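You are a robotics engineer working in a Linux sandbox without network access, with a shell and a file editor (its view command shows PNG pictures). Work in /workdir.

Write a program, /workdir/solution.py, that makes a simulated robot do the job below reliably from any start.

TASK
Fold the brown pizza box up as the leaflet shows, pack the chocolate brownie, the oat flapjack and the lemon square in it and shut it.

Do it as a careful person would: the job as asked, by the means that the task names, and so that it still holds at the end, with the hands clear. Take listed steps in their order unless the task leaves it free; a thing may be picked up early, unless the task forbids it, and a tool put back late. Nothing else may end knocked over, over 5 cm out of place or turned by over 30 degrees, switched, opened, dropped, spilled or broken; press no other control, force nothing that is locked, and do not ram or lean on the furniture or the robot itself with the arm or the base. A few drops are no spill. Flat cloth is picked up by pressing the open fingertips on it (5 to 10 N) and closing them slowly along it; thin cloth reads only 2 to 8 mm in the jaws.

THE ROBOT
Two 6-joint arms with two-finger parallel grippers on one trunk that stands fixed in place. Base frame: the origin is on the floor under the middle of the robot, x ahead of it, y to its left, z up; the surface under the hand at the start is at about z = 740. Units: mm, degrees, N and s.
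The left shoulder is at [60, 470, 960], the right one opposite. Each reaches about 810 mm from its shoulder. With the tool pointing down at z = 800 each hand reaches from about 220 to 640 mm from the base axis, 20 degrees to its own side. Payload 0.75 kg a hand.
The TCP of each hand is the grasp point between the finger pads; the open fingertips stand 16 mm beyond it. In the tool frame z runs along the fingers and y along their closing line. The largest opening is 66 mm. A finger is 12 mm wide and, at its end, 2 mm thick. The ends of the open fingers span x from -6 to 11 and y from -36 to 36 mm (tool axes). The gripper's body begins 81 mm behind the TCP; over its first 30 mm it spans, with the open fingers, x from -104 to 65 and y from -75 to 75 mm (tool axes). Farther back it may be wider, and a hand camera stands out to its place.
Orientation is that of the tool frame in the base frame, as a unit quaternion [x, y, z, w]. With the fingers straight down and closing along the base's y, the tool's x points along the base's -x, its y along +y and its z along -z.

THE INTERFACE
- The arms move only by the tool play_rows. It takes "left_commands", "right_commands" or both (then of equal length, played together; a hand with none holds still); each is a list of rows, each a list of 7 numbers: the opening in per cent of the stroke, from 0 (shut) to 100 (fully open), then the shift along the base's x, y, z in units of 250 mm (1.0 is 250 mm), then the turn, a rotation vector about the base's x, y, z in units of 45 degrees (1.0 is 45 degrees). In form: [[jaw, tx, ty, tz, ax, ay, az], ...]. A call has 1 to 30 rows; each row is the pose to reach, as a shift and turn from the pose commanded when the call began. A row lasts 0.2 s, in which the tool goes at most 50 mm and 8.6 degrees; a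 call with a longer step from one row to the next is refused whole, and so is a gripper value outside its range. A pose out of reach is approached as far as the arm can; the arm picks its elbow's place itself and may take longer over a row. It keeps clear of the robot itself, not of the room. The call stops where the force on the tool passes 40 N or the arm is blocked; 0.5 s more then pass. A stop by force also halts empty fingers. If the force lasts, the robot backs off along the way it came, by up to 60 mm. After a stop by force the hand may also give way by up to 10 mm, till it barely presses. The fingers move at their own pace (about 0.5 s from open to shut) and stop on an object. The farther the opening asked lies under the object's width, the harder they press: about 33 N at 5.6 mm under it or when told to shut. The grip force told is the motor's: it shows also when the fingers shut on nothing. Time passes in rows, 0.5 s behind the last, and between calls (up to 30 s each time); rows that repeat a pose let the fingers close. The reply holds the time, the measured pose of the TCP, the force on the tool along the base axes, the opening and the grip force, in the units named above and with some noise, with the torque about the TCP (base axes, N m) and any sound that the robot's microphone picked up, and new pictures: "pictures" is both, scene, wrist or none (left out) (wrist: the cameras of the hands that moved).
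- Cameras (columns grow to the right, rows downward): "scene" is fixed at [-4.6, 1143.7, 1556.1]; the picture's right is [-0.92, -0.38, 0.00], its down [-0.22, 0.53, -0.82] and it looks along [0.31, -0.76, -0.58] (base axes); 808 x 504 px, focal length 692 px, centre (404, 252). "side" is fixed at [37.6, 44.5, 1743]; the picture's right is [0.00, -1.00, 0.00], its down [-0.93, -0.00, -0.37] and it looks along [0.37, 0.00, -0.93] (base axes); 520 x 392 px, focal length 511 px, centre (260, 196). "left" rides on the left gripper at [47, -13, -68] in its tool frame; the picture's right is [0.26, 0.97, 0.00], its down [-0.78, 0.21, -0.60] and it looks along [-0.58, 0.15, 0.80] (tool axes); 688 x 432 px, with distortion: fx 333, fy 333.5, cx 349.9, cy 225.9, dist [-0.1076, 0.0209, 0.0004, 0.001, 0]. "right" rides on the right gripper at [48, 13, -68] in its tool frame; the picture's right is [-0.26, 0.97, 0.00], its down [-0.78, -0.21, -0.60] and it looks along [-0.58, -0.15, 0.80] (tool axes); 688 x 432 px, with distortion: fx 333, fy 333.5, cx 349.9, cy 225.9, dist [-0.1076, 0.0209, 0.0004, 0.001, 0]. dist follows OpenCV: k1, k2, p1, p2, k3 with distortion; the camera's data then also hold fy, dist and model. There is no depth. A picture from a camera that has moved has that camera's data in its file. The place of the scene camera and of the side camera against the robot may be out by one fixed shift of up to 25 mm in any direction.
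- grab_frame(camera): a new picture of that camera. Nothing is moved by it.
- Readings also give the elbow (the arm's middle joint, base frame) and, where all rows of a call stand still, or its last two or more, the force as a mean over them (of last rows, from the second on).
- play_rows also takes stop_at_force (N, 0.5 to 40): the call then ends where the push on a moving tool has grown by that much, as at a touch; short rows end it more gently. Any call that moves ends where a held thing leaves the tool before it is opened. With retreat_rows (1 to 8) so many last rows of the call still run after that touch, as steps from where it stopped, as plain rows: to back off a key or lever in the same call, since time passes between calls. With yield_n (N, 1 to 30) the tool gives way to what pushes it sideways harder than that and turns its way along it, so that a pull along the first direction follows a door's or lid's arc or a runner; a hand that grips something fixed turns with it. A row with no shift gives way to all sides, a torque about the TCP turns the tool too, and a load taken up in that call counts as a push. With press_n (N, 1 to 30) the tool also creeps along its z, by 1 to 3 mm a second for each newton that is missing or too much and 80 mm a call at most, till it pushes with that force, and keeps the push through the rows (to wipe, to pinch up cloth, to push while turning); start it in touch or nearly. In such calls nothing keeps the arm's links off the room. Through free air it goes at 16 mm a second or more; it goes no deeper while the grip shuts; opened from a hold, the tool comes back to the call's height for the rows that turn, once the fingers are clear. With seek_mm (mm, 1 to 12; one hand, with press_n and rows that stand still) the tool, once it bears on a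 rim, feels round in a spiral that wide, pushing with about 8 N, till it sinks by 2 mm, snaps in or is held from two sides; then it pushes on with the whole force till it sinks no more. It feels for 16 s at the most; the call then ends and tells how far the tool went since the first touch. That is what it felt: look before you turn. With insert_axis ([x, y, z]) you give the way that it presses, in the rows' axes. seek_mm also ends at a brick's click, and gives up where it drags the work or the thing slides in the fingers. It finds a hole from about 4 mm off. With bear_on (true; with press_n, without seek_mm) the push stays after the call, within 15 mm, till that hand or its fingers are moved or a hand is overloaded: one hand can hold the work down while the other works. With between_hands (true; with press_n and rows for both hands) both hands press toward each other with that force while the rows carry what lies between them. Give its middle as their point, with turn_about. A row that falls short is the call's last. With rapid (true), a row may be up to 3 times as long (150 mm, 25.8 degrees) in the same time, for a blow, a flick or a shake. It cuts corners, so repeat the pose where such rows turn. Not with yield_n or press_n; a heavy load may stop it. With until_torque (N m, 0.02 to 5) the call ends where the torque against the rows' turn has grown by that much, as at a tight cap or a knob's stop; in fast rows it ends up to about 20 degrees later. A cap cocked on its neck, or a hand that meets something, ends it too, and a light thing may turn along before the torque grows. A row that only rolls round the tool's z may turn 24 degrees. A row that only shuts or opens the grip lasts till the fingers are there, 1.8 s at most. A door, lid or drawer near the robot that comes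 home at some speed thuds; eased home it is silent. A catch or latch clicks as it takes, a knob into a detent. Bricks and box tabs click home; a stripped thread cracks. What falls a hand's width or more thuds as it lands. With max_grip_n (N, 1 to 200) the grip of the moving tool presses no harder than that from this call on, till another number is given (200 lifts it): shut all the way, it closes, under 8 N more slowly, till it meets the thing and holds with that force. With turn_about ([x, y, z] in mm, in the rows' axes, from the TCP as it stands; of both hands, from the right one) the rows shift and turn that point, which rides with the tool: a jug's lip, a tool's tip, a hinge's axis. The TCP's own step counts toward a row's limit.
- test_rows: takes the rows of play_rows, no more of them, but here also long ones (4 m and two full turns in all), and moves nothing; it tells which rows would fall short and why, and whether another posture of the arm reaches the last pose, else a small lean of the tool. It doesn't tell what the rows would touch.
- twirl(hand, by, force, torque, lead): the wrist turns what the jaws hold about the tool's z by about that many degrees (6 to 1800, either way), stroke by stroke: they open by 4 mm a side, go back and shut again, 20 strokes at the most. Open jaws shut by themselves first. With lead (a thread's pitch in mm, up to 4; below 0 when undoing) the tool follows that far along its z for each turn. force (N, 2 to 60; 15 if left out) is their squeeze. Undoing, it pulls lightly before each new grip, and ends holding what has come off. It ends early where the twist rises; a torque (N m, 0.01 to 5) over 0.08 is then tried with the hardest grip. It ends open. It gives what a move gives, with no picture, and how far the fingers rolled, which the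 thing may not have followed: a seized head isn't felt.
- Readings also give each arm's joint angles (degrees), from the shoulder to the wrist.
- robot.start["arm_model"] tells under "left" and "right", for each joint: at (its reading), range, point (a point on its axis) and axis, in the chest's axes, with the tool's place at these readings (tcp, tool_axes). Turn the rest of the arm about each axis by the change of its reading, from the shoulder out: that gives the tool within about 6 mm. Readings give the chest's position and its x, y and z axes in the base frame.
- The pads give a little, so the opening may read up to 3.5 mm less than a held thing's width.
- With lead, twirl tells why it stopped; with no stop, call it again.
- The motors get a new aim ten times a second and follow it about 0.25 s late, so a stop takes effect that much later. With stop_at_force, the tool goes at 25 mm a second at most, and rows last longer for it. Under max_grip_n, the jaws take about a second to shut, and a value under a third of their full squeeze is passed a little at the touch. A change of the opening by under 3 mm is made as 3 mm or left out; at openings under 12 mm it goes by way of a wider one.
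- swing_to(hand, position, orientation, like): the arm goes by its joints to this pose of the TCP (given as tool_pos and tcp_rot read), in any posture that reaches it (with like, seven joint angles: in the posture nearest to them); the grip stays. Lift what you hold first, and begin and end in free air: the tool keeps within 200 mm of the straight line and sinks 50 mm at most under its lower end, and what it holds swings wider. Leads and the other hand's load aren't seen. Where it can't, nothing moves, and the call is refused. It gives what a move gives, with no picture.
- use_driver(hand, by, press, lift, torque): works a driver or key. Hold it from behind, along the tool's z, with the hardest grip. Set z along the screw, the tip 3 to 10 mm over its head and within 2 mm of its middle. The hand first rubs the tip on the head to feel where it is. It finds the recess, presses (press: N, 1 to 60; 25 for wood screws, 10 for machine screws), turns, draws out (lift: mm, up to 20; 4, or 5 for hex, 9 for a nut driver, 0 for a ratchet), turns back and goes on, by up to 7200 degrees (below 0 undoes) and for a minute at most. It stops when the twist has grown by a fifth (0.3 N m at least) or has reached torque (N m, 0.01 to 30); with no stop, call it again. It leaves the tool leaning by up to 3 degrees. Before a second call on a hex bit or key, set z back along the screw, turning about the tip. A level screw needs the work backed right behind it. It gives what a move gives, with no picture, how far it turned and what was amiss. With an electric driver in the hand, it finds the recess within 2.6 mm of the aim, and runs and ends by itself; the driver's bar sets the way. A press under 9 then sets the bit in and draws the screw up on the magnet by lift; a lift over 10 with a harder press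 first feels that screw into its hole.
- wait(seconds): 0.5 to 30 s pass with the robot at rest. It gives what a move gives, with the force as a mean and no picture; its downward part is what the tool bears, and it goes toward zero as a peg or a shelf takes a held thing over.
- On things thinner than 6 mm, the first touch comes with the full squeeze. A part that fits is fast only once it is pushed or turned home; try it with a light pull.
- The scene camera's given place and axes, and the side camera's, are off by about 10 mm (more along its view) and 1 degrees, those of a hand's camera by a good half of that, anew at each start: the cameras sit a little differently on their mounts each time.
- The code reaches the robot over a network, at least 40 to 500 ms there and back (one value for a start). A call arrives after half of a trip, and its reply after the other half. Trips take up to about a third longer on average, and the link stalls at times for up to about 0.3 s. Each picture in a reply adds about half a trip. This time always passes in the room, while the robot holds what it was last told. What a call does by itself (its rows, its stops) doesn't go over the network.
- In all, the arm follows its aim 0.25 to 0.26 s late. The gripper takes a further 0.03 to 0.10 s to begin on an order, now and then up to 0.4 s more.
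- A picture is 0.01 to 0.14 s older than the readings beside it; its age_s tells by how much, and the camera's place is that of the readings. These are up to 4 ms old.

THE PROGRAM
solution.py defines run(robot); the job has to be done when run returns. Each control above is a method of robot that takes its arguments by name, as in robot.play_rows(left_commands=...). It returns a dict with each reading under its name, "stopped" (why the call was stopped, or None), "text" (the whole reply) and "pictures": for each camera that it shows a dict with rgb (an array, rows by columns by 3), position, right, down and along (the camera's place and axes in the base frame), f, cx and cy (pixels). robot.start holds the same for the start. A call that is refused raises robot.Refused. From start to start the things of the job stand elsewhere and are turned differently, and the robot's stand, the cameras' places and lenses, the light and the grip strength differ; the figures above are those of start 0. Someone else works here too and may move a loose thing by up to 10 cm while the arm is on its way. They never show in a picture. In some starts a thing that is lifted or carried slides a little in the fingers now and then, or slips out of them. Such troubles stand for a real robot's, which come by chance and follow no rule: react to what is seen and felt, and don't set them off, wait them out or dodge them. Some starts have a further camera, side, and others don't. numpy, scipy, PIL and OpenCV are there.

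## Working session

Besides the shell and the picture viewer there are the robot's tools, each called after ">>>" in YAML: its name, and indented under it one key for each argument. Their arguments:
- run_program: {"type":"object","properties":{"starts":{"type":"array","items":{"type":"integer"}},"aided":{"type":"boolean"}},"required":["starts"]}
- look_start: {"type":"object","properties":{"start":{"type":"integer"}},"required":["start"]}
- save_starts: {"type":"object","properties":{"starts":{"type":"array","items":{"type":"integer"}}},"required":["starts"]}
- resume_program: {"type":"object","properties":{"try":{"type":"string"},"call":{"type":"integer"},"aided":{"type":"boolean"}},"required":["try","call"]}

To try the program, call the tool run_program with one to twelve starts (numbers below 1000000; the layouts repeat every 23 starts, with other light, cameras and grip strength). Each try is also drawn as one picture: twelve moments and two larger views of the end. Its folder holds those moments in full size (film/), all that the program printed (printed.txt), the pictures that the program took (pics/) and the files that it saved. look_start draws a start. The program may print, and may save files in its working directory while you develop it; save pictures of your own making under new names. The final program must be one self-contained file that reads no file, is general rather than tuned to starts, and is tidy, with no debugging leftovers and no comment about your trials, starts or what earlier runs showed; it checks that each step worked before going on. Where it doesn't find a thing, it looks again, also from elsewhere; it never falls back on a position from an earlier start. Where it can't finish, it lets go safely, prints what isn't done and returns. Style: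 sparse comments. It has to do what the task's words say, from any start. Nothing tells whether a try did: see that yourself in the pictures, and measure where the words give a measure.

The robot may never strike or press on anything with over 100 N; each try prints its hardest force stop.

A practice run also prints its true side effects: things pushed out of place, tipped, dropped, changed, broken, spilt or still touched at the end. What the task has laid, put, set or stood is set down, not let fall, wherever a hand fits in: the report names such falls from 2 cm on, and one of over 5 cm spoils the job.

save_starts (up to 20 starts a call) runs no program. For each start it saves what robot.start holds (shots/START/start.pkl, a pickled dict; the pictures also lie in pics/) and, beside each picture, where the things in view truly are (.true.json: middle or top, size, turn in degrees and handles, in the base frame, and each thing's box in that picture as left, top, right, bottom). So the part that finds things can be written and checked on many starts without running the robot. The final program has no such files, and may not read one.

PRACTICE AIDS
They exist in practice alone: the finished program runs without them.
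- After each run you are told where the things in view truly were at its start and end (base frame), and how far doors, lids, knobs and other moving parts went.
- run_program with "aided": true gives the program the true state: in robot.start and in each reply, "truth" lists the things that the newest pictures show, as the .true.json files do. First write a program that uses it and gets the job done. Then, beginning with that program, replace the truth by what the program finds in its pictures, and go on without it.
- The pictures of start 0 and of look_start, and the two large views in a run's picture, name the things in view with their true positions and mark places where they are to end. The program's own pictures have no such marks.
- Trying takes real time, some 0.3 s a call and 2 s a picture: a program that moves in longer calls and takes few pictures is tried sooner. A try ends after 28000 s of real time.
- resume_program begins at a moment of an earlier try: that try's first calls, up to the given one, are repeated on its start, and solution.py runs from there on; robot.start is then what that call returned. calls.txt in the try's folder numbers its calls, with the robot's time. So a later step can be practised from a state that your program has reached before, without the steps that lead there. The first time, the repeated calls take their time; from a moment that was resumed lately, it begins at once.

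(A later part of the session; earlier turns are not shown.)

```bash
cd /workdir; cat src/box.py src/see.py
```

```text
CARD = 3.0


def blank():
    """Each panel's parent, a point of its crease, its outward direction and its outline, all as the blank lies flat."""
    def both(half):
        return half + [(-x, y) for x, y in half[::-1]]

    parts = {
        'base': (None, (0, 0), (0, 0), both([(84, -89), (84, 89)])),
        'front': ('base', (0, -89), (0, -1), both([(84.3, -137), (84.3, -89)])),
        'top': ('front', (0, -137), (0, -1), both([(81, -144), (81, -137)])),
        'inner': ('top', (0, -144), (0, -1), both([(78, -190.8), (81, -144)])),
        'back': ('base', (0, 89), (0, 1), both([(84, 89), (84, 137)])),
        'lid': ('back', (0, 137), (0, 1), both([(80, 137), (80, 305)])),
        'flap': ('lid', (0, 305), (0, 1), both([(74.3, 305), (63, 344)])),
    }
    for name, s in (('left', -1), ('right', 1)):
        for part, parent, hinge, out, line in (
                (' side', 'base', (84, 0), (1, 0), [(84, -85.7), (132, -85.7), (132, 85.7), (84, 85.7)]),
                (' tab', 'inner', (46, -190.8), (0, -1), [(30, -193.7), (62, -193.7), (62, -190.8), (30, -190.8)]),
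                (' front ear', name + ' side', (108, -85.7), (0, -1), [(87, -145.5), (120, -145.5), (130, -127.5), (130, -85.7), (87, -85.7)]),
                (' back ear', name + ' side', (108, 85.7), (0, 1), [(87, 85.7), (130, 85.7), (130, 119.5), (120.3, 140), (87, 140)]),
                (' wing', 'lid', (80, 221), (1, 0), [(80, 141), (93, 147.4), (106.2, 160.8), (114.2, 175), (119.2, 185.5), (119.2, 282), (80, 297)])):
            parts[name + part] = parent, (s * hinge[0], hinge[1]), (s * out[0], out[1]), [(s * x, y) for x, y in line[::s]]
    return {name: Panel(*part) for name, part in parts.items()}


class Panel:
    def __init__(self, parent, hinge, out, outline):
        self.parent, self.hinge, self.out = parent, vec(*hinge, CARD / 2), vec(*out, 0)
        a = np.array([(*p, 0) for p in outline], float)
        b = np.roll(a, -1, 0)
        sides = np.array([unit(n) for n in np.cross(b - a, Z)])
        self.corners = np.r_[a, a + CARD * Z]
        self.normals, self.levels = np.r_[sides, [Z, -Z]], np.r_[(sides * a).sum(1), CARD, 0]
        # Points along the edges, each with the normals of the cut side and of the face that meet there.
        rim = [(p + t * (q - p) + CARD * Z * (face > 0), n, face * Z) for p, q, n in zip(a, b, sides) for face in (1, -1)
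               for count in [int(np.linalg.norm(q - p) / 5)] for t in (np.arange(count) + 0.5) / max(count, 1)]
        self.rim, self.cut, self.face = np.transpose(rim, (1, 0, 2))


PANELS = blank()


class Box:
    def __init__(self, x, y, yaw, angle=None):
        self.x, self.y, self.yaw = x, y, yaw
        self.angle = dict(angle or dict.fromkeys(PANELS, 0.0))

    @property
    def R(self):
        return turn(Z, self.yaw)

    def __call__(self, *p):
        return vec(self.x, self.y, TABLE) + self.R @ vec(*p)

    def local(self, p):
        return (p - self(0, 0, 0)) @ self.R

    def bent(self, angles):
        return Box(self.x, self.y, self.yaw, {**self.angle, **angles})

    def moved(self, x, y, yaw):
        return Box(x, y, yaw, self.angle)

    def frames(self):
        out = {'base': (self.R, self(0, 0, 0))}
        for name, panel in PANELS.items():
            if panel.parent:
                R, t = out[panel.parent]
                Q = turn(np.cross(panel.out, Z), self.angle[name])
                out[name] = R @ Q, t + R @ (panel.hinge - Q @ panel.hinge)
        return out

    def on(self, name, p):
        """Where a point of a panel is, given as the blank lies flat."""
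        R, t = self.frames()[name]
        return R @ p + t

    def corners(self):
        return [PANELS[name].corners @ R.T + t for name, (R, t) in self.frames().items()]

    def cast(self, eye, points):
        """How far along the rays from the eye to the points each panel is met; 1 is at the point."""
        depths = []
        for name, (R, t) in self.frames().items():
            panel = PANELS[name]
            slope = (points - eye) @ R @ panel.normals.T
            reach = (panel.levels - panel.normals @ ((eye - t) @ R)) / np.where(abs(slope) < 1e-9, 1e-9, slope)
            enter, leave = np.where(slope <= -1e-9, reach, 0).max(1), np.where(slope > -1e-9, reach, 9).min(1)
            depths.append(np.where(enter < leave, enter, np.inf))
        return np.array(depths)

    def contour(self, eye):
        """The edges that show from the eye: points, outward normals, panels, widths of the cut side, and whether no card is behind."""
        found = []
        for i, (name, (R, t)) in enumerate(self.frames().items()):
            panel = PANELS[name]
            ray = panel.rim - (eye - t) @ R
            a, b = (ray * panel.cut).sum(1)[:, None], (ray * panel.face).sum(1)[:, None]
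            normal = (abs(b) * panel.cut + abs(a) * panel.face) / np.hypot(a, b)
            cut = CARD * (a < 0) * abs(a) / np.hypot(a, b)
            found.append(np.c_[panel.rim @ R.T + t, normal @ R.T, np.full(len(ray), i), cut][a[:, 0] * b[:, 0] < 0])
        found = np.concatenate(found)
        P, N, which, cut = found[:, :3], found[:, 3:6], found[:, 6].astype(int), found[:, 7]
        far = np.linalg.norm(P - eye, axis=1)
        own, near, wide = (self.cast(eye, P + d * N) for d in (-0.3, 1.0, 4.0))
        behind = (np.minimum(near, wide).min(0) - 1) * far
        keep = (own.argmin(0) == which) & (behind > 7)
        return (P - 0.3 * cut[:, None] * N)[keep], N[keep], which[keep], cut[keep], np.isinf(behind[keep])


def carried(name):
    """The numbers of the panels that turn with this one."""
    names = [name]
    for other, panel in PANELS.items():
        if panel.parent in names:
            names.append(other)
    return [list(PANELS).index(n) for n in names]


FINGERS = [[(0, 120), (232, 102), (235, 165), (112, 432), (0, 432)], [(455, 160), (688, 242), (688, 432), (462, 432), (430, 205)]]
BROWN = 0.17


def camera_pose(picture):
    return np.array(picture['position'], float), Rot.from_matrix(np.c_[picture['right'], picture['down'], picture['along']]).as_matrix()


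class View:
    """A picture, and where its camera stood; hand names the gripper whose open fingers are in it."""

    def __init__(self, picture, p, R, hand=None):
        self.p, self.R = p, R
        self.focal, self.centre = vec(picture['f'], picture.get('fy', picture['f'])), vec(picture['cx'], picture['cy'])
        self.dist = picture.get('dist', (0,) * 5)
        self.rgb = cv2.GaussianBlur(picture['rgb'].astype(np.float32), (0, 0), 0.8)
        red, green, blue = cv2.split(self.rgb + 10)
        self.tint, self.warmth, self.light = np.log(red / blue), red - blue, np.log(green)
        self.open = np.ones(red.shape, np.float32)
        for finger in FINGERS if hand else ():
            cv2.fillPoly(self.open, [np.int32([(u if hand == 'left' else 695 - u, v) for u, v in finger])], 0)
        dark = cv2.morphologyEx(np.uint8(self.rgb.max(2) < 0.36 * np.percentile(self.rgb.max(2), 95)), cv2.MORPH_OPEN, np.ones((5, 5)))
        self.clear = self.open * (1 - cv2.dilate(dark, np.ones((7, 7))))

    def project(self, P):
        Q = (P - self.p) @ self.R
        x, y = (Q[..., i] / np.maximum(Q[..., 2], 1) for i in (0, 1))
        k1, k2, p1, p2, k3 = self.dist
        r = x * x + y * y
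        g = 1 + r * (k1 + r * (k2 + r * k3))
        uv = np.stack([x * g + 2 * p1 * x * y + p2 * (r + 2 * x * x), y * g + p1 * (r + 2 * y * y) + 2 * p2 * x * y], -1)
        return np.where((r > 3)[..., None], -9, uv * self.focal + self.centre - 0.5).astype(np.float32)

    def sample(self, P, *layers):
        """The layers' values at a two-dimensional array of points; 0 outside the picture."""
        uv = self.project(P)
        return [cv2.remap(layer, uv, None, cv2.INTER_LINEAR) for layer in layers]

    def edges(self, box, reach):
        """Looks across the box's expected edges for the real ones, up to reach mm away."""
        P, N, which, cut, free = box.contour(self.p)
        uv = self.project(np.array([P, P + N]))
        pixel = 1 / np.clip(np.linalg.norm(uv[1] - uv[0], axis=1), 0.05, 20)
        step = np.maximum(0.7 * pixel, reach / 15)
        offset = step[:, None] * np.arange(-19, 20)
        warmth, tint, light, clear, opened = self.sample(
            P[:, None] + offset[..., None] * N[:, None], self.warmth, self.tint, self.light, self.clear, self.open)

        def drop(a):
            return a[:, 1:-5] + a[:, 2:-4] - a[:, 4:-2] - a[:, 5:-1]

        outline = drop(warmth) / 60 * (tint[:, :-6] > BROWN) * (tint[:, :-6] - tint[:, 6:] > 0.12) * (np.minimum(clear[:, :-6], clear[:, 6:]) > 0.99)
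        inner = abs(drop(light)) / 0.25 * (np.minimum(tint[:, :-6], tint[:, 6:]) > BROWN) * (np.minimum(opened[:, :-6], opened[:, 6:]) > 0.99)
        strength = np.where(free[:, None], outline, inner)
        best = (strength * (abs(offset[:, 3:-3]) < (reach + 0.7 * pixel)[:, None]))[:, 1:-1].argmax(1) + 1
        rows = np.arange(len(P))
        a, b, c = (strength[rows, best + i] for i in (-1, 0, 1))
        miss = offset[rows, best + 3] + step * np.clip(0.5 * (a - c) / np.minimum(a - 2 * b + c, -1e-6), -0.5, 0.5)
        shown = np.where(free, clear[:, 15:24].min(1), opened[:, 15:24].min(1)) > 0.99
        found = (b > 0.5) & (b >= np.maximum(a, c)) & (abs(miss) < reach + pixel)
        return Edges(P, N, which, free, miss, np.hypot(0.6 * pixel, 0.3 + 0.2 * cut), shown, found)


Edges = namedtuple('Edges', 'points normals which free miss noise shown found')


def fit(box, views, creases=(), reaches=(16, 10, 6, 4, 2.5, 2), firm=(0.6, 0.12), slack=(20, 10)):
    """Moves the box, the named creases and, as far as firm lets them, the cameras onto the edges in the views.

    Returns the box, the share of its outline that was met, and the information matrix of the unknowns.
    """
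    box, count = box.bent({}), 3 + len(creases)
    spread = np.r_[slack[0], slack[0], slack[1], [15] * len(creases), np.tile(np.repeat(firm, 3), len(views))]
    total = np.zeros(len(spread))
    for reach in reaches:
        frames, rows, misses, noises, shown = box.frames(), [], [], [], 0
        for i, view in enumerate(views):
            e = view.edges(box, reach)
            use = e.found & (e.free | (reach < 3))
            P, N = e.points[use], e.normals[use]
            J = np.zeros((len(P), len(spread)))
            J[:, :2], J[:, 2] = N[:, :2], np.radians(np.cross(P - box(0, 0, 0), N)[:, 2])
            for k, name in enumerate(creases):
                (R, t), panel = frames[name], PANELS[name]
                J[:, 3 + k] = np.radians(np.cross(P - R @ panel.hinge - t, N) @ R @ np.cross(panel.out, Z)) * np.isin(e.which[use], carried(name))
            J[:, count + 6 * i:count + 6 * i + 6] = -np.c_[N, np.radians(np.cross(P - view.p, N))]
            rows.append(J)
            misses.append(e.miss[use])
            noises.append(e.noise[use] * np.where(e.free[use], 1, 3))
            shown += (e.shown & e.free).sum()
        J, miss, noise = np.concatenate(rows), np.concatenate(misses), np.concatenate(noises)
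        x = np.zeros(len(spread))
        for scale in reach / np.arange(1.5, 7):
            width = np.hypot(noise, scale)
            weight = 0.2 / width ** 2 / (1 + ((miss - J @ x) / width) ** 2) ** 2
            H = J.T @ (J * weight[:, None]) + np.diag(spread ** -2.0)
            x = np.linalg.solve(H, J.T @ (weight * miss) - total / spread ** 2)
        total += x
        box.x, box.y, box.yaw = vec(box.x, box.y, box.yaw) + x[:3]
        for name, change in zip(creases, x[3:]):
            box.angle[name] += change
        for view, change in zip(views, x[count:].reshape(-1, 6)):
            view.p, view.R = view.p + change[:3], spin(change[3:]) @ view.R
    met = sum((e.found & e.free & (abs(e.miss) < 3 * e.noise)).sum() for e in (view.edges(box, 3) for view in views))
    return box, met / max(shown, 30), H


class Grid:
    """Square cells on a level plane."""

    def __init__(self, centre, half, cell, z=TABLE):
        self.cell, self.low = cell, np.array(centre[:2]) - half
        x, y = (self.low[i] + cell * np.arange(int(2 * np.broadcast_to(half, 2)[i] / cell) + 1) for i in (0, 1))
        self.points = np.dstack([*np.meshgrid(x, y), np.full((len(y), len(x)), z)])

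    def cover(self, shapes, eye=None):
        """The cells that convex bodies hide from the eye, or from straight above."""
        mask = np.zeros(self.points.shape[:2], np.uint8)
        for P in shapes:
            if eye is not None:
                P = eye + (P - eye) * ((eye[2] - self.points[0, 0, 2]) / np.maximum(eye[2] - P[:, 2:], 20))
            cv2.fillConvexPoly(mask, cv2.convexHull(np.int32(8 * (P[:, :2] - self.low) / self.cell)), 1, shift=3)
        return mask


def search(box, views, span, turns):
    """The place, within span mm and so many degrees, at which the box's outline covers the most card."""
    grid, inner = Grid(box(0, 70, 0), 400 + span, 4), Grid(box(0, 70, 0), 400, 4)
    cards = []
    for view in views:
        tint, clear = view.sample(grid.points, view.tint, view.clear)
        cards.append(np.clip((tint - BROWN) * 10, -1, 1) * clear)
    ranked = []
    for yaw in box.yaw + np.arange(-turns, turns + 1, 3):
        shapes = box.moved(box.x, box.y, yaw).corners()
        score = sum(cv2.matchTemplate(card, np.float32(inner.cover(shapes, view.p)), cv2.TM_CCORR) for card, view in zip(cards, views))
        _, most, _, (i, j) = cv2.minMaxLoc(score)
        ranked.append((most, box.x + 4 * i - span, box.y + 4 * j - span, yaw))
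    return box.moved(*max(ranked)[1:])


ERRORS = vec(1, 1, 1, 3, 3, 3, 6, 4, 1.5, 4, 4, 4, 0.6, 0.6, 0.6)


def sight(box, view, rough):
    """Where a camera of unknown error stood against the flat blank, and how well that is known; None if it can't tell."""
    seen = search(box, [view], 120, 12) if rough else box
    seen, met, H = fit(seen, [view], reaches=(25, 16, 10, 6, 4, 2.5, 2), firm=(10, 4), slack=(1e-3, 1e-3))
    if met > 0.8:
        spread = np.linalg.inv(H[3:, 3:]) + np.diag([0.4] * 3 + [0.07] * 3) ** 2
        return seen.local(view.p), seen.R.T @ view.R, np.linalg.cholesky(np.linalg.inv(spread)).T


def calibrate(box, sights):
    """Finds the blank's place and the arms' errors that explain the sights; tells which share of them agrees."""
    arms = list(sights)

    def misses(x):
        placed, out = box.moved(*x[:3]), []
        for arm, error in zip(arms, x[3:].reshape(-1, 15)):
            for q, p, R, weight in sights[arm]:
                eye, axes = arm.camera(q, error)
                out.append(weight @ np.r_[placed(*p) - eye, rotvec(placed.R @ R @ axes.T)])
        return np.array(out)

    x = np.r_[box.x, box.y, box.yaw, np.concatenate([arm.error for arm in arms])]
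    trust = np.ones((sum(map(len, sights.values())), 1))
    for _ in range(4):
        x = least_squares(lambda x: np.r_[(misses(x) * trust).ravel(), x[3:] / np.tile(ERRORS, len(arms))], x, max_nfev=4).x
        size = np.linalg.norm(misses(x), axis=1, keepdims=True)
        trust = 1 / np.sqrt(1 + (size / max(4, np.median(size))) ** 4)
    for arm, error in zip(arms, x[3:].reshape(-1, 15)):
        arm.error = error
    return box.moved(*x[:3]), np.mean(size < 7)
```

```bash
cd /workdir; cat src/job.py src/dbg.py exp/a.py tmp/lib.py tmp/t4.py
```

```text
class Job(Rig):
    def fixed_views(self):
        pictures = [self.robot.grab_frame(camera=name)['pictures'][name] for name in self.robot.start['pictures'] if name not in ('left', 'right')]
        return [View(picture, *camera_pose(picture)) for picture in pictures]

    def survey(self):
        """Finds the blank, and learns from its outline where the arms truly are."""
        for arm in self.arms:
            arm.sync()
            arm.park()
        for _ in range(3):
            fixed = self.fixed_views()
            box, shots = search(Box(430, 190, 0), fixed, 260, 90), {}
            for arm in self.arms:
                shots[arm] = []
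                for i, (toward, aside, roll) in enumerate(GLANCES):
                    target = box(0, (-110, 40, 230)[i % 3] if arm is self.left else -90, 0)
                    if arm is self.right:
                        toward, roll = toward + 10, 0.6 * roll
                    if arm.gaze(target, arm.facing(target, toward, aside, roll), (250, 300)[i % 2]):
                        shots[arm].append(arm.snap())
                arm.park()
            for rough in (True, False):
                sights = {arm: [(shot[0], *seen) for shot in shots[arm] for seen in [sight(box, arm.view(shot), rough)] if seen] for arm in shots}
                if min(map(len, sights.values())) < (3 if rough else 8):
                    break
                box, agreed = calibrate(box, sights)
            else:
                if agreed > 0.8:
                    self.box = box
                    return
        raise Trouble('the blank is not seen well enough')


GLANCES = [(0, 0, 0), (25, 0, 0), (-15, 0, 20), (0, 30, 10), (25, 25, 60), (0, 0, 85), (-15, 20, 80), (25, -10, 85),
           (0, -30, 50), (0, -30, -10), (25, -25, -60), (0, 0, -85), (-15, -20, -80), (25, 10, -85), (0, 30, -50)]


import pickle, time, traceback, sys
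np.set_printoptions(suppress=True, precision=1, linewidth=200)
LOG = []; TRUTH = {}; PREV = {}; STATE = {}
NAMES = {'left side': 'left side', 'right side': 'right side', 'front wall': 'front', 'wall top': 'top', 'inner wall': 'inner', 'back wall': 'back', 'lid': 'lid', 'lid flap': 'flap', 'left lid wing': 'left wing', 'right lid wing': 'right wing', 'left front ear': 'left front ear', 'right front ear': 'right front ear', 'left back ear': 'left back ear', 'right back ear': 'right back ear'}
SH = {'left side': 'LS', 'right side': 'RS', 'front': 'FW', 'top': 'WT', 'inner': 'IW', 'back': 'BW', 'lid': 'LID', 'flap': 'FL', 'left wing': 'LW', 'right wing': 'RW', 'left front ear': 'LFE', 'right front ear': 'RFE', 'left back ear': 'LBE', 'right back ear': 'RBE'}
TB = Box(0, 0, 0); CALLS = [0]; VERBOSE = [1]
DETAIL = open('detail.txt', 'w')
def say(*a):
    print(CALLS[0], *a); print(CALLS[0], *a, file=DETAIL)
def detail(*a):
    print(CALLS[0], *a, file=DETAIL)
    if VERBOSE[0] > 1: print(CALLS[0], *a)
def absorb(r):
    for x in r.get('truth') or []:
        n = x['name'].replace('brown pizza ', '').replace('box ', ''); TRUTH[n] = x
        if n in NAMES: TB.angle[NAMES[n]] = x['now']
        if n == 'box': TB.x, TB.y, TB.yaw = *x['centre'][:2], x['yaw']
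def changes():
    if 'box' not in TRUTH: return ''
    s = ''; t = TRUTH['box']
    b = f" T {TB.x:.0f},{TB.y:.0f},{TB.yaw:.0f}" + (f" z{t['centre'][2]-741.5:.0f} t{t['tilt']}" if t['tilt'] or t['centre'][2] > 743 else '')
    if b != PREV.get('b'): s += b
    PREV['b'] = b
    for n in SH:
        if abs(TB.angle[n] - PREV.get(n, 0)) > .9: s += f" {SH[n]}={TB.angle[n]:.0f}"; PREV[n] = TB.angle[n]
    return s
class Spy:
    def __init__(s, robot): s.r = robot; s.start = robot.start; s.Refused = robot.Refused; absorb(robot.start); LOG.append(dict(robot.start, n=CALLS[0]))
    def __getattr__(s, name):
        def call(**k):
            who = [f.name for f in traceback.extract_stack()[:-1] if f.name not in ('play', 'follow', 'wrapped', 'run', '<module>', 'call')][-3:]
            if SPY_PICS and name == 'play_rows' and k.get('pictures') == 'none' and set(who) & SPY_PICS: k['pictures'] = 'wrist'
            r = getattr(s.r, name)(**k); CALLS[0] += 1; absorb(r)
            LOG.append(dict({a: b for a, b in r.items() if a != 'pictures' or KEEP_PICS}, n=CALLS[0], who=who))
            line = '.'.join(who)
            j = STATE.get('job')
            if name == 'play_rows' and j:
                a = j.left if 'left_commands' in k else j.right; j.last = r; b = getattr(j, 'box', TB)
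                line += f" {a.name[0]}{b.local(a.at(vec(3.5,0,16))).round().astype(int)} F{(np.array(r[a.name+'_force'])@b.R).round().astype(int)} w{a.width():.0f}/{a.squeeze():.0f}"
            detail(line + changes())
            if r.get('stopped'): say('STOP', line, r['stopped'][:110])
            for l in r.get('text', '').split('\n'):
                if re.search('heard', l): say('!!', who[-2:], l[:100])
            return r
        return call
SPY_PICS = set(); KEEP_PICS = True
def mark(j, tag):
    b = j.box
    say('==', tag, f'box {b.x:.0f},{b.y:.0f},{b.yaw:.0f}', ' '.join(f'{SH[n]}={b.angle[n]:.0f}' + (f'({TB.angle[n]:.0f})' if TRUTH and abs(TB.angle[n] - b.angle[n]) > 2.5 else '') for n in SH if abs(b.angle[n]) > .5))
    st = {k: v for k, v in vars(j).items() if k not in ('robot', 'last', 'arms', 'left', 'right', 'box')}
    pickle.dump(dict(call=CALLS[0], box=(b.x, b.y, b.yaw, b.angle), st=st, tb=(TB.x, TB.y, TB.yaw, TB.angle), arms=[{k: v for k, v in vars(a).items() if k != 'rig'} for a in j.arms], cams=list(j.robot.start['pictures'])), open(f'state_{tag}.pkl', 'wb'))
def restore(robot, blob):
    s = pickle.loads(blob); CALLS[0] = s['call']; TB.x, TB.y, TB.yaw, TB.angle = s['tb']
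    j = Job.__new__(Job); j.robot = Spy(robot); j.last = robot.start; vars(j).update(s['st']); j.box = Box(*s['box'])
    j.robot.start = dict(robot.start, pictures=dict.fromkeys(s['cams']))
    j.arms = j.left, j.right = Arm.__new__(Arm), Arm.__new__(Arm)
    for a, d in zip(j.arms, s['arms']): vars(a).update(d); a.rig = j
    return j
BLOB = None
def guard(f):
    def run(robot):
        try:
            j = STATE['job'] = restore(robot, BLOB) if BLOB else Job(Spy(robot))
            f(j)
        except Trouble as e: say('TROUBLE', e, [f.name for f in traceback.extract_tb(e.__traceback__)][2:])
        finally: pickle.dump(LOG, open('log.pkl', 'wb')); DETAIL.close()
    return run
_calibrate = calibrate
def calibrate(box, sights):
    b, a = _calibrate(box, sights); say('cal', [len(s) for s in sights.values()], round(a, 2), *[x.error[:9] for x in sights]); return b, a
@guard
def run(j):
    j.survey(); mark(j,'survey')
import sys,pickle,time,glob,os; sys.path.insert(0,'/workdir/dev')
for f in('core','box','see','act','job'):
    if os.path.exists(f'/workdir/src/{f}.py'): exec(compile(open(f'/workdir/src/{f}.py').read(),f,'exec'))
import util
np.set_printoptions(suppress=True,precision=2,linewidth=200)
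def draw(view,box,reach=3):
    im=np.ascontiguousarray(view.rgb[...,::-1].astype(np.uint8)); e=view.edges(box,reach)
    for (u,v),f,s,fr in zip(view.project(e.points),e.found,e.shown,e.free):
        cv2.circle(im,(int(u*8),int(v*8)),10,(0,255,0) if f and fr else (255,255,0) if f else (0,0,255) if s else (255,0,255),-1,cv2.LINE_AA,3)
    return im
def sheet(ims,cols=3,w=430,out='/workdir/tmp/m.png'):
    ims=[cv2.resize(i,(w,int(w*.63)),interpolation=cv2.INTER_AREA) for i in ims]; ims+=[ims[0]*0]*(-len(ims)%cols)
    cv2.imwrite(out,np.vstack([np.hstack(ims[i:i+cols]) for i in range(0,len(ims),cols)]))
class Fake: pass
def load(run,stage='survey'):
    d=glob.glob(f'/workdir/runs/{run}*')[0]; L=pickle.load(open(d+'/log.pkl','rb')); s=pickle.load(open(d+f'/state_{stage}.pkl','rb'))
    j=Job.__new__(Job); j.last=L[0]; vars(j).update(s['st']); j.box=Box(*s['box']); j.arms=j.left,j.right=Arm.__new__(Arm),Arm.__new__(Arm)
    for a,x in zip(j.arms,s['arms']): vars(a).update(x); a.rig=j
    return j,L
exec(open('/workdir/tmp/lib.py').read())
ims=[]
for run in('069_start1/','069_start7','069_start13'):
    j,L=load(run)
    for a in j.arms:
        P=[r['pictures'][a.name] for r in L[1:] if a.name in r.get('pictures',{})]
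        m=np.percentile([p['rgb'].max(2) for p in P],80,axis=0).astype(np.uint8); print(a.error[9:])
        v=View(P[0],a.mount[0]+a.error[9:12],spin(a.error[12:])@a.mount[1])
        for s in(-1,1):
            uv=v.project(np.array([(x,s*y,16) for x in(-2.5,9.5) for y in(33,35)])); c=v.project(vec(3.5,s*34,16)[None])[0].round().astype(int)
            im=cv2.cvtColor(cv2.resize(m[c[1]-35:c[1]+35,c[0]-35:c[0]+35],None,fx=3,fy=3,interpolation=cv2.INTER_CUBIC),cv2.COLOR_GRAY2BGR)
            for u in uv: cv2.circle(im,tuple(((u-c+35.5)*3-.5).round().astype(int)),2,(0,0,255),-1)
            ims.append(im)
cv2.imwrite('/workdir/tmp/m.png',np.vstack([np.hstack(ims[i:i+4]) for i in range(0,12,4)]))
```

```bash
cd /workdir; cat dev/act.py; ls dev; ls runs | tail -5
```

```text
TIP = vec(3.5, 0, 16)


def tip(jaw, side, back=0.0):
    return vec(3.5, side * (jaw / 2 + back), 16)


def cos(a):
    return np.cos(np.radians(a))


def sin(a):
    return np.sin(np.radians(a))


class Crease:
    """Poses of a hand that works on a panel whose parent lies flat; side tells which finger is the inner one."""

    def __init__(self, arm, box, name, places, length):
        self.arm, self.box, self.name, self.length = arm, box, name, length
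        _, self.hinge, self.out, _ = PANELS[name]
        ranked = []
        for self.along in places:
            for self.lean in (0, -8, 8, -15, 15):
                for self.side in (1, -1):
                    poses = [(self.spot(8) - self.tilt(a) @ tip(30, self.side), self.tilt(a)) for a in np.linspace(-3, 44, 10)]
                    room = arm.ease(poses)
                    ranked.append((min(room, 20) - abs(self.lean) / 2 - 50 * (room < 0), room, self.along, self.lean, self.side))
        _, self.room, self.along, self.lean, self.side = max(ranked)
        print(name, round(self.room), self.along, self.lean, self.side)
        arm.go(self.spot(12) + 80 * Z, self.tilt(0), point=self.heel(66), jaw=66)

    @property
    def inward(self):
        return -self.box.R @ self.out

    def spot(self, d):
        return self.box(*(self.hinge + self.along * abs(np.cross(self.out, Z)) - self.out * (d + 2) + CARD / 2 * Z))

    def tilt(self, a):
        return turn(np.cross(Z, self.inward), a) @ turn(self.inward, self.lean) @ frame(-Z, self.side * self.inward)

    def heel(self, jaw):
        return tip(jaw, self.side, 2) + 5.6 * np.sign(round(self.tilt(0)[2, 0], 2)) * -X

    def foot(self):
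        p = self.arm.at(self.heel(self.arm.width()))
        return vec(*p[:2], TABLE + CARD)

    def land(self, d, press, step=3.0):
        arm, h, p = self.arm, self.heel(66), self.spot(d)
        a = -step / 1.15
        arm.move((p + 10 * Z, self.tilt(a)), point=h, speed=15, jaw=66)
        arm.move((p, None), (p, None, -press * Z), point=h, speed=5)
        for _ in range(2):
            gap = arm.at(h)[2] - arm.at(h * (1, -1, 1))[2] - step
            if abs(gap) < 0.25:
                break
            a += gap / 1.2
            arm.move((p, self.tilt(a)), point=h, push=-press * Z)

    def rock(self, p, path, **options):
        """With the inner fingertip staying on p, goes through (tilt, jaw, press)."""
        return self.arm.move(*[(p - self.tilt(a) @ self.heel(w), self.tilt(a), -f * Z, w) for a, w, f in path], **options)

    def release(self, a, press):
        w, p = self.arm.width(), self.foot()
        self.rock(p, [(a * (1 - t), w + (66 - w) * t, press * min(0.5, 1 - t)) for t in (0.2, 0.4, 0.6, 0.8, 1)], jaw=w)
        self.arm.move((p + 10 * Z, None), point=self.heel(66))

    def lift(self, enough=9, press=19, strokes=0):
        """One fingertip holds the parent down, the other takes the panel's edge up, till the jaws can shut it upright."""
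        arm, down = self.arm, -press * Z
        for _ in range(9):
            DEBUG(arm, None, 'rest')
            self.land(min(18, 60.5 - self.length * cos(min(30, 14 * strokes))), press)
            grip = 10.5 if strokes < 2 or enough < 9 else 16
            arm.move((arm.aim()[0] + 4.5 * self.inward, None), push=down, jaw=0, max_grip_n=grip, rest=2)
            if strokes:
                arm.grip(0, rows=1)
            w, p = arm.width(), self.foot() + self.inward
            if w < 30 and strokes:
                DEBUG(arm, self.heel(w), 'shut')
                return
            if w > 30:
                slow = [] if strokes else [(p - self.tilt(a) @ self.heel(w), self.tilt(a)) for a in np.arange(-1, 12, 1.8)]
                arm.move(*slow, (p - self.tilt(40) @ self.heel(w - 5), self.tilt(40)), rate=3.5, push=down)
                DEBUG(arm, self.heel(arm.width()), f'stroke {w}')
                strokes += strokes > 0 or arm.width() > 30 and arm.squeeze() > 3
            self.release(40 * (w > 30), press)
            if strokes == enough:
                return
        raise Trouble(f'the {self.name} does not come up')

    def bend(self, tilt):
        """Clamps the upright panel and lays it over."""
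        arm, p = self.arm, self.foot()
        arm.move((p, self.tilt(0)), point=self.heel(3), push=-7 * Z, max_grip_n=200, rest=1)
        arm.move((p, self.tilt(tilt)), point=self.heel(3), rate=4, push=-7 * Z)
        DEBUG(arm, TIP, 'deep')
        arm.move((p, self.tilt(0)), point=self.heel(3), rate=5, push=-4 * Z)
        arm.move((p - 12 * self.inward + 6 * Z, None, ORIGIN, 50), point=TIP, speed=12)

    def sweep(self, d, start, tilt, jaw, press=20, dwell=0, end=None):
        """With the inner fingertip standing d from the crease, the outer one takes the raised panel over toward it."""
        arm, p = self.arm, self.spot(d)
        arm.move((p + 10 * Z, self.tilt(4)), point=self.heel(66), speed=15, jaw=66, max_grip_n=200)
        arm.move((p, None), (p, None, -press * Z), point=self.heel(66), speed=5)
        path = []
        for a in np.arange(start, 100, 8):
            t = np.clip(a - 55, 4, tilt)
            path.append((t, min(66, d * cos(t) + self.length * cos(a - t) + 2), press))
        path += [(tilt, w, press) for w in np.linspace(path[-1][1], jaw, 12)]
        if end:
            path += [(a, w, press) for a, w in np.linspace((tilt, jaw), end, 5)]
        self.rock(p, path, rest=1)
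        if dwell:
            arm.rig.note(arm.rig.robot.wait(seconds=dwell))
        DEBUG(arm, self.heel(arm.width()), 'swept')
        self.rock(p, [(tilt, w, f) for w, f in zip(np.linspace(jaw, 66, 8), np.linspace(press, 4, 8))] + [(10, 66, 0)])

    def leave(self):
        self.arm.move((self.arm.aim()[0] + 85 * Z, self.tilt(0)), speed=20)


def slide(arm, box, x, y, yaw):
    R = max((box.R @ frame(-Z, s * X) for s in (1, -1)), key=lambda R: arm.ease([(box(-90, 0, 40), R)]))
    arm.go(box(-94, 0, 90), R, point=TIP, jaw=44)
    arm.move((box(-94, 0, 14), None), point=TIP, speed=15)
    arm.move((box(-84, 0, 14), None, ORIGIN, 0), point=TIP, speed=3, max_grip_n=20, rest=2)
    goal = Box(x, y, yaw)
    arm.move((goal(-84, 0, 14), turn(Z, yaw - box.yaw) @ R), point=TIP, speed=15, rate=3)
    arm.move((goal(-93, 0, 14), None, ORIGIN, 40), point=TIP, speed=3)
    arm.move((goal(-93, 0, 100), None), point=TIP, speed=20)


def leaning(arm, p, lean):
    """The tool tipped toward its own shoulder, with the closing line level."""
    across = unit(np.cross(Z, p - arm.points[1]))
    return turn(across, -lean) @ frame(-Z, np.cross(across, Z))


def hold(arm, p, R, press=18, jaw=0):
    arm.go(p + 70 * Z - 20 * R[:, 2], R, point=TIP, jaw=jaw)
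    arm.move((p + 10 * Z, None), point=TIP, speed=20)
    arm.move((p, None), (p, None, -press * Z), point=TIP, speed=5)


def unhold(arm, height=110):
    p = arm.at(TIP)
    arm.move((p, None), (p + 15 * Z, None), point=TIP, speed=5)
    arm.move((p + height * Z, None), point=TIP)


def on_panel(box, name, p, **angles):
    """Where a point of a panel, given as it lies flat, is at these angles of the creases."""
    shape = Box(box.x, box.y, box.yaw)
    shape.angle = {**box.angle, **{k.replace('_', ' '): a for k, a in angles.items()}}
    R, t = shape.frames()[name]
    return R @ p + t


def fold_ear(arm, box, sx, sy, peak=168, dwell=0):
    name = f"{'left' if sx < 0 else 'right'} {'front' if sy < 0 else 'back'} ear"

    def pin(a, gap=0):
        return on_panel(box, name, vec(sx * 130, sy * 118, -10 - gap), **{name: a}) - 20 * Z

    start = box.angle[name]
    Q = max((box.R @ frame(-Z, s * X) for s in (1, -1)), key=lambda Q: arm.ease([(pin(a) - Q @ TIP, Q) for a in (start, 90, peak)]))
    arm.go(pin(start, 8) + 60 * Z, Q, point=TIP, jaw=0)
    arm.move((pin(start, 8), None), point=TIP, speed=15)
    arm.move(*[(pin(a), None) for a in np.linspace(start, peak, 16)], point=TIP, rest=2)
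    if dwell:
        arm.rig.note(arm.rig.robot.wait(seconds=dwell))
    DEBUG(arm, TIP, 'ear')
    arm.move(*[(pin(a), None) for a in np.linspace(peak, 90, 8)], (pin(90) + 60 * Z, None), point=TIP, speed=15)
    DEBUG(arm, None, 'ear')


def front_pose(box, u, z, lean, jaw, push=0, press=0, x=-35, side=0):
    Q = box.R @ turn(X, lean) @ turn(Y, -side) @ frame(-Z, Y)
    return box(x, u - 89, z) - Q @ tip(jaw, 1), Q, box.R @ vec(0, push, -press), jaw


def play_front(R, box, parts, **kw):
    for part in parts:
        R.move(*[front_pose(box, *p, **kw) for p in part], speed=4, rate=3, rest=1)
        DEBUG(R, tip(R.width(), 1), 'roll')


def crease_roll(g, box):
    L, R = g.left, g.right
    hold(L, box(15, -97, 3), box.R @ turn(X, -42) @ frame(-Z, Y), 20)
    DEBUG(L, TIP, 'hold')
    R.go(*front_pose(box, -150, 70, 44, 0)[:2], jaw=0)
    R.move(front_pose(box, -112, 4, 44, 0), speed=12, max_grip_n=200)
    arc = [(-48 - 40 * cos(a), 6 + 40 * sin(a), 44, 0) for a in range(15, 146, 13)]
    play_front(R, box, [[(-92, 4, 44, 0)] + arc[:4], arc[4:8], arc[8:], arc[-2:2:-1] + [(-100, 40, 44, 0)]])
    unhold(L, 90)


def roll(g, box):
    L, R = g.left, g.right
    side = next(s for s in range(0, 40, 5) if R.ease([front_pose(box, 30, 10, -3, 30, x=0, side=s)[:2]]) > 0)
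    print('side', side)
    hold(L, box(0, 25, 3), box.R @ turn(X, -27) @ frame(-Z, Y), 20)
    DEBUG(L, TIP, 'hold')
    R.go(*front_pose(box, -100, 70, 48, 0, x=0)[:2], jaw=0)
    R.move(front_pose(box, -75, 4, 48, 0, x=0), speed=12, max_grip_n=200)
    arc = [(-3 - 40 * cos(a), 40 * sin(a), 48, 0, 3 * sin(a)) for a in (10, 22, 34, 46, 58)]
    play_front(R, box, [[(-58, 3, 48, 0), (-50, 3, 48, 0, 3)] + arc + [(-16, 50, 45, 8, 3), (0, 62, 42, 25, 3), (18, 66, 38, 42, 2)]], x=0)
    for t, p in ((0, (24.5, 60, 33, 44, 0, 4)), (.3, (28, 50, 22, 41, 0, 7)), (.7, (29.5, 39, 10, 38, -2, 8)), (1, (25.5, 28.5, 2, 31, -2, 6)), (1, (16.5, 21, -1, 20, 0, 4)),
                 (1, (12, 19, -1, 13, 0, 3)), (1, (9, 18, -1, 8, 0, 3)), (1, (8, 18, -1, 0, 0, 3)), (1, (24, 19, -1, 40))):
        play_front(R, box, [[p]], x=0, side=side * t)


def lid_pose(box, back, lid, p, Q):
    """A pose that rides on the lid, given as the lid lies flat."""
    shape = Box(box.x, box.y, box.yaw)
    shape.angle.update(back=back, lid=lid)
    R, t = shape.frames()['lid']
    return R @ p + t, R @ Q


def lift_lid(L, box):
    p, path = vec(-80, 245, 14), np.linspace(0, 72, 12)
    turns = [turn(X, -47) @ frame(-Z, s * X) for s in (1, -1)]
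    rooms = [L.ease([lid_pose(box, a, 0, p - Q @ TIP, Q) for a in path]) for Q in turns]
    print(rooms)
    Q = turns[np.argmax(rooms)]
    L.go(*lid_pose(box, 0, 0, p + 70 * Z, Q), point=TIP, jaw=24)
    L.move(lid_pose(box, 0, 0, p, Q), point=TIP, speed=15)
    L.grip(0, rows=3, max_grip_n=15)
    for part in (path[:4], path[4:8], path[8:]):
        L.move(*[lid_pose(box, a, 0, p, Q) for a in part], point=TIP)
        DEBUG(L, TIP, 'lid')
    L.rig.note(L.rig.robot.wait(seconds=20))
    L.move(*[lid_pose(box, a, 0, p, Q) for a in np.linspace(72, 42, 8)], point=TIP)
    L.grip(24)
    L.move(lid_pose(box, 40, 0, p + vec(0, 45, 50), Q), point=TIP, speed=15)
    DEBUG(L, TIP, 'let go')


def lid_push(box, angle, side, gap=0.0):
    """Where shut fingers stand to bear the lid from behind at this angle from the table."""
    back, lean = min(angle, 90), np.interp(angle, (0, 100, 180), (42, 42, 15))
    Q = box.R @ turn(X, -lean) @ frame(-Z, side * X)
    up, away = box.R @ vec(0, sin(lean), cos(lean)), box.R @ vec(0, cos(lean), -sin(lean))
    if angle < 90 - lean:
        return lid_pose(box, back, 0, vec(0, 306.5, 0), Q)[0] - 25 * up + (6 + gap) * away, Q
    reach = np.interp(angle, (100, 180), (281.5, 298))
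    return lid_pose(box, back, angle - back, vec(0, reach, -gap - 6 * abs(sin(angle + lean))), Q)[0], Q


def push_lid(L, box, start, stops):
    side = max((1, -1), key=lambda s: L.ease([lid_push(box, a, s) for a in np.linspace(start, 180, 12)]))
    p, Q = lid_push(box, start, side, 30)
    L.go(p - 50 * Q[:, 2] + 90 * Z, Q, point=TIP, jaw=0)
    L.move((p - 50 * Q[:, 2], Q), (p, Q), point=TIP, speed=20)
    for end in stops:
        L.move(*[lid_push(box, a, side) for a in np.linspace(start, end, int(abs(end - start) / 4) + 2)], point=TIP)
        DEBUG(L, TIP, f'push {end}')
        start = end
        yield side


def either(arm, p, Q):
    """Of the two ways round, the one that leaves the joints more room."""
    return max((Q, Q @ turn(Z, 180)), key=lambda S: arm.ease([(p - S @ TIP, S)]))


def tuck(g, box):
    L, R = g.left, g.right
    Q, low, back = box.R @ turn(X, 44) @ frame(-Z, Y), tip(32, -1), box.R @ Y

    def finger(lid, flap, gap=0):
        return on_panel(box, 'flap', vec(0, 334, -gap), back=90, lid=lid, flap=flap)

    rest = box.angle['flap']
    R.move((box(0, -150, 110), None), (box(0, -150, 150), Q, ORIGIN, 32), point=TIP, speed=25)
    R.move((finger(60, rest, 35), Q), (finger(60, rest, 12), None), point=low, speed=15)
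    R.move((finger(60, rest), None), (finger(68, rest + 10), None, -2 * Z), point=low, speed=5, rest=1)
    DEBUG(R, low, 'on flap')
    p = L.at(TIP)
    L.move((p + 50 * Z, None), point=TIP, speed=15)
    S = max((box.R @ turn(X, -10) @ frame(-Z, s * X) for s in (1, -1)), key=lambda S: np.trace(S.T @ L.aim()[1]))
    print('tool x', S[:, 0] @ box.R)
    L.move((box(0, 130, 120), S, ORIGIN, 60), (box(0, 130, 8), None), point=TIP, speed=20)
    stop = box(0, 106, 2)
    L.move((stop + 4 * Z, None), (stop, None, -20 * Z), point=TIP, speed=6, rest=1)
    DEBUG(L, TIP, 'stop')
    f = 0
    for lid, flap in [(70, a) for a in np.arange(rest + 20, 101, 8)] + [(72, 101)] * 3 + [(75, 101), (78, 101), (80, 100)]:
        box.x, box.y, box.yaw = TB.x, TB.y, TB.yaw
        goal = finger(lid, flap)
        f = np.clip(f + 0.14 * (goal - R.at(low)) @ back, 0, 12)
        R.move((goal, None), point=low, push=f * back - 2 * Z, speed=5, rest=1)
        DEBUG(R, low, f'tuck {lid} {flap:.0f} f{f:.1f} want {box.local(goal).round()} L {TB.local(L.at(TIP)).round()}')
    high = tip(32, 1)
    p = R.at(high)
    R.move((p - Q @ tip(52, 1), None, -3 * Z, 52), speed=3, rest=1)
    DEBUG(R, tip(52, 1), 'off')
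    R.move((box(0, -60, 62), None), point=tip(52, 1), speed=4, push=-4 * Z, rest=1)
    DEBUG(R, tip(52, 1), 'down')
    R.move((box(0, -60, 51), None), point=tip(52, 1), speed=4, push=-4 * Z, rest=1)
    DEBUG(R, tip(52, 1), 'down')
    g.note(g.robot.wait(seconds=20))
    R.move((box(0, -65, 70), None), (box(0, -90, 130), None), point=tip(52, 1), speed=10)
    DEBUG(R, TIP, 'up')
    L.move((L.at(TIP), None), (box(0, 125, 10), None), (box(0, 135, 130), None), point=TIP, speed=15)
act.py
an1.py
an2.py
an3.py
an4.py
an5.py
an6.py
base0.py
box.py
cmds.py
core.py
dbg.py
e1.py
e10.py
e11.py
e12.py
e13.py
e14.py
e15.py
e16.py
e17.py
e18.py
e19.py
e2.py
e20.py
e21.py
e22.py
e23.py
e24.py
e25.py
e26.py
e27.py
e28.py
e29.py
e3.py
e30.py
e31.py
e32.py
e33.py
e34.py
e35.py
e36.py
e37.py
e4.py
e5.py
e6.py
e7.py
e8.py
e9.py
k1.py
kin.py
mk.sh
mont.py
off.py
pl1.py
pnp0.py
templ.py
top.py
util.py
067_start17
068_start17
069_start1
069_start13
069_start7
```

```bash
cd /workdir/dev; for e in e13 e19 e20 e23 e24 e25 e26 e29 e30 e35 e37; do echo "#### $e"; cat $e.py; done
```

```text
#### e13
@guard
def run(robot):
    g=setup(robot,CAL17); L,R=g.left,g.right
    p=TB(0,60,3); R0=TB.R@DOWN; F=-14*Z
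    L.go(p+60*Z,R0,point=TIP,jaw=66); L.move((p+10*Z,None),point=TIP,speed=15); L.move((p,None),(p,None,F),point=TIP,speed=4)
    p=p+vec(-110,180,0); L.move((p,None),point=TIP,speed=10,push=F)
    L.move((p,None),(p+80*Z,None),point=TIP,pictures='wrist');show(L,TIP)
    for n in('left side','right side'):
        c=Crease(L,TB,n,(0,40,-40),48); c.lift(); c.bend(44); c.leave()
    peek(g)
    slide(L,TB,380,140,0); peek(g)
    hold(R,TB(50,-165,3),TB.R@rx(35)@frame(-Z,Y)); DEBUG(R,TIP,'hold')
    fold_ear(L,TB,-1,-1);fold_ear(L,TB,-1,1);fold_ear(L,TB,1,1)
    unhold(R,40); hold(R,TB(-50,-165,3),TB.R@rx(35)@frame(-Z,Y)); fold_ear(L,TB,1,-1)
    unhold(R); R.go(vec(330,-200,950),DOWN); peek(g)
    c=Crease(L,TB,'top',(0,),54); c.lift(); c.release(0,10); DEBUG(L,None,'rest')
    c.sweep(24,40,40,22); c.leave(); peek(g)
#### e19
@guard
def run(robot):
    g=setup(robot,CAL17); L,R=g.left,g.right; peek(g)
    for n in('left side','right side'):
        c=Crease(L,TB,n,(0,40,-40),48); c.sweep(42,68,38,22,press=18,dwell=30); c.leave(); DEBUG(L,None,'rest')
    peek(g)
#### e20
def place(L,x,y,yaw,tol=15):
    peek(L.rig)
    if np.hypot(TB.x-x,TB.y-y)>tol or abs(TB.yaw-yaw)>tol/3: slide(L,TB,x,y,yaw); peek(L.rig)
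@guard
def run(robot):
    g=setup(robot,CAL17); L,R=g.left,g.right
    for sx,sy in((-1,-1),(-1,1),(1,1),(1,-1)):
        place(L,380,200,0,25); fold_ear(L,TB,sx,sy)
    place(L,380,200,0,25)
    c=Crease(L,TB,'top',(0,),54); c.lift(3); c.leave()
    place(L,370,130,0,5)
    hold(L,TB(20,48,3),TB.R@turn(X,-30)@frame(-Z,Y),20); DEBUG(L,TIP,'hold')
    R.go(*front_pose(TB,-150,70,44,0)[:2],jaw=0)
    R.move(front_pose(TB,-112,8,40,0,x=-5),speed=12,max_grip_n=200)
    play_front(R,TB,[[(-85,8,40,0),(-68,28,40,0)],[(-45,55,40,15),(-15,70,40,35)],[(5,74,40,50)],[(18,70,38,50,1,1)],[(28,66,35,50,2,2)],[(38,56,25,43,2,3)],[(39,44,15,41,2,3)],[(32,30,5,33,1,3)]],x=-5)
    peek(g)
#### e23
@guard
def run(robot):
    g=setup(robot,CAL17); L,R=g.left,g.right; peek(g)
    c=Crease(L,TB,'top',(0,),54); c.lift(); c.bend(10); c.leave(); peek(g)
    place(L,370,110,0,5)
#### e24
@guard
def run(robot):
    g=setup(robot,CAL17); L,R=g.left,g.right; peek(g)
    roll(g,TB); peek(g)
#### e25
@guard
def run(robot):
    g=setup(robot,CAL17); L,R=g.left,g.right; peek(g)
    Q=TB.R@frame(-Z,X)
    if L.ease([(TB(0,-84,60),Q)])<0: Q=TB.R@frame(-Z,-X)
    p=TB(0,-84,53)
    L.go(p+50*Z,Q,point=TIP,jaw=0); L.move((p+5*Z,None),point=TIP,speed=10)
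    for f in(5,10,15,20,25):
        r=L.move((p,None),point=TIP,push=-f*Z,speed=3,rest=2); DEBUG(L,TIP,f'press {f}'); print(TB.angle['top'],TB.angle['inner'],TB.angle['left side'])
        if 'click' in r['text']: print(r['text'])
    unhold(L,60); DEBUG(L,TIP,'up'); peek(g)
#### e26
@guard
def run(robot):
    g=setup(robot,CAL17); L,R=g.left,g.right; peek(g)
    Q=TB.R@frame(-Z,Y)
    p=TB(0,-85.5,16)
    L.go(p+70*Z,Q,point=TIP,jaw=30); L.move((p,None),point=TIP,speed=10); DEBUG(L,TIP,'down')
    for grip,f in((12,0),(12,8),(12,16),(20,16),(20,24),(8,10),(200,5)):
        r=L.move((L.at(TIP),None),point=TIP,push=-f*Z,speed=3,rest=3,jaw=0,max_grip_n=grip); DEBUG(L,TIP,f'grip {grip} press {f}'); print(TB.angle['top'],TB.angle['inner'],TB.angle['front'])
    L.move((L.at(TIP),None),point=TIP,jaw=30,rest=2); DEBUG(L,TIP,'open')
    unhold(L,90); DEBUG(L,TIP,'up'); peek(g)
#### e29
def stroke(c,grip,rate,press=20,step=3.0,d=18,pre=1.2,push=0):
    L=c.arm; F=-press*Z; n=c.name
    c.land(d,press,step)
    L.move((L.aim()[0]+3.5*c.inward,None),push=F,jaw=0,max_grip_n=8,rest=2); w=L.width()
    a0=next(a for a in np.arange(-8,8,.02) if (c.tilt(a)[:,2]@c.inward)<(L.aim()[1][:,2]@c.inward))
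    h=c.heel(w); out=f"{n} g{grip} r{rate} a0 {a0:.1f}: {w:.0f}/{L.squeeze():.0f} z{L.at(h)[2]-740:.1f},{L.at(h*(1,-1,1))[2]-740:.1f} F{L.rig.last['left_force'][2]:.0f}"
    p=c.foot(); F=F+push*c.inward
    L.move((p-c.tilt(a0+pre)@h,c.tilt(a0+pre)),push=F); 
    out+=f" | {L.width():.1f}/{L.squeeze():.0f} z{L.at(h)[2]-740:.1f},{L.at(h*(1,-1,1))[2]-740:.1f}"
    L.grip(0,rows=1,max_grip_n=grip)
    out+=f" | {L.width():.1f}/{L.squeeze():.0f} F{L.rig.last['left_force'][2]:.0f}"
    w=L.width(); p=c.foot()
    L.move(*[(p-c.tilt(a)@c.heel(w-5*(a/40)**2),c.tilt(a)) for a in np.arange(a0+pre+rate,36,rate)],push=F,pictures='wrist')
    out+=f" > {L.width():.0f}/{L.squeeze():.0f} F{L.rig.last['left_force'][2]:.0f} ang {TB.angle[n]:.0f}"
    print(out); c.release(36,press); DEBUG(L,None,'rest')
@guard
def run(robot):
    g=setup(robot,CAL17); L,R=g.left,g.right; peek(g)
    for n,places in(('left wing',(30,)),('right wing',(10,)),('flap',(0,))):
      c=Crease(L,TB,n,places,39)
      for grip,rate in((17,4),(20,6),(14,6)):
        stroke(c,grip,rate)
        if TB.angle[n]>4: break
      c.leave()
    show(full=True)
#### e30
@guard
def run(robot):
    g=setup(robot,CAL17); L,R=g.left,g.right; peek(g)
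    for n,places,end in(('left wing',(10,30,-10),(28,16)),('right wing',(10,30,-10),(28,16)),('flap',(0,20,-20),(24,14))):
        c=Crease(L,TB,n,places,39); c.lift(strokes=1); c.bend(44); DEBUG(L,None,'bent'); c.sweep(42,68,38,22,press=18,end=end,dwell=30); c.leave(); DEBUG(L,None,'rest')
    peek(g)
#### e35
def snap():
    box=Box(TB.x,TB.y,TB.yaw); box.angle=dict(TB.angle); return box
@guard
def run(robot):
    g=setup(robot,CAL17); L,R=g.left,g.right
    L.move((L.aim()[0]+60*Z,None),speed=15); peek(g)
    c=Crease(L,TB,'flap',(0,20,-20),39); c.lift(strokes=2); c.bend(6); c.leave(); peek(g); box=snap()
    hold(R, box(0, -85.5, 52), box.R @ turn(X, 44) @ frame(-Z, Y), 18); R.grip(0); DEBUG(R,TIP,'hold')
    for sx in(-1,1): fold_ear(L,TB,sx,1)
    unhold(R,60)
    p=TB(-15,-12,3); hold(R, p, leaning(R,p,27), 18); DEBUG(R,TIP,'hold')
    lift_lid(L,TB)
    for side in push_lid(L,TB,TB.angle["back"]+TB.angle["lid"],(100,)): pass
    g.note(robot.wait(seconds=20))
    L.move(*[lid_push(TB,a,side) for a in np.linspace(100,50,10)],lid_push(TB,50,side,30),point=TIP)
    unhold(L,100); unhold(R); peek(g); box=snap()
    hold(R, box(0, -85.5, 52), box.R @ turn(X, 44) @ frame(-Z, Y), 18); DEBUG(R,TIP,'hold')
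    for i,side in enumerate(push_lid(L,box,box.angle['back']+box.angle['lid'],(152,))): pass
    p,Q=R.pose(); R.move((p,None),(p-15*Q[:,2],None),speed=5); R.move((p-60*Q[:,2]-15*TB.R@Y,None)); DEBUG(L,TIP,'alone')
    tuck(g,snap()); peek(g); g.note(robot.wait(seconds=30)); peek(g); g.note(robot.wait(seconds=30)); peek(g)
#### e37
def snap():
    box=Box(TB.x,TB.y,TB.yaw); box.angle=dict(TB.angle); return box
@guard
def run(robot):
    g=setup(robot,CAL17); L,R=g.left,g.right
    peek(g); TB.angle['back']=41; box=snap()
    p=box(0,-83,54)
    hold(R, p, either(R,p,box.R @ turn(X, 38) @ frame(-Z, X)), 18, jaw=0); DEBUG(R,TIP,'hold')
    for i,side in enumerate(push_lid(L,box,box.angle['back']+box.angle['lid'],(152,))): pass
    p,Q=R.pose(); R.move((p,None),(p-15*Q[:,2],None),speed=5); R.move((p-60*Q[:,2]-15*TB.R@Y,None)); DEBUG(L,TIP,'alone')
    tuck(g,snap()); peek(g); g.note(robot.wait(seconds=30)); peek(g); g.note(robot.wait(seconds=30)); peek(g)
```

```bash
cd /workdir; sed -i "s#d=glob.glob(f'/workdir/runs/{run}\*')\[0\]#d=([f'/workdir/runs/{run}'] if os.path.isdir(f'/workdir/runs/{run}') else glob.glob(f'/workdir/runs/{run}*'))[0]#" tmp/lib.py; sed -i "s#069_start1/#069_start1#" tmp/t4.py; python3 tmp/t4.py; cat runs/069_start1/printed.txt | head; ls runs/069_start1
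```

```text
[-6.25  4.05  3.8  -0.03  0.12  0.07]
[-3.08 -0.29 -2.29 -0.65 -0.12  0.  ]
[ 1.6   5.99  6.81  0.36  0.39 -0.09]
[ 0.49  1.09  6.72  0.02 -0.31 -0.12]
[-0.09 -0.52  4.05 -0.33  0.09 -0.11]
[ 5.87 -6.71 -1.86 -0.8  -0.25 -0.02]
60 cal [14, 3] 1.0 [ 1.1  0.   0.3 -0.4 -1.  -2.8 -1.9  0.4  1.2] [ 0.2 -0.5 -0.3 -2.5  0.3 -1.5  1.9 -0.4 -0.1]
60 cal [15, 11] 1.0 [ 0.1  0.   0.3 -0.3 -1.  -2.8  2.2 -1.2  1.3] [ 1.6  0.7 -0.6 -5.  -1.4  0.3 -2.2  1.2  1. ]
60 == survey box 520,307,-8 
calls.txt
detail.txt
film
film.png
log.pkl
pics
printed.txt
solution.py
state_survey.pkl
```

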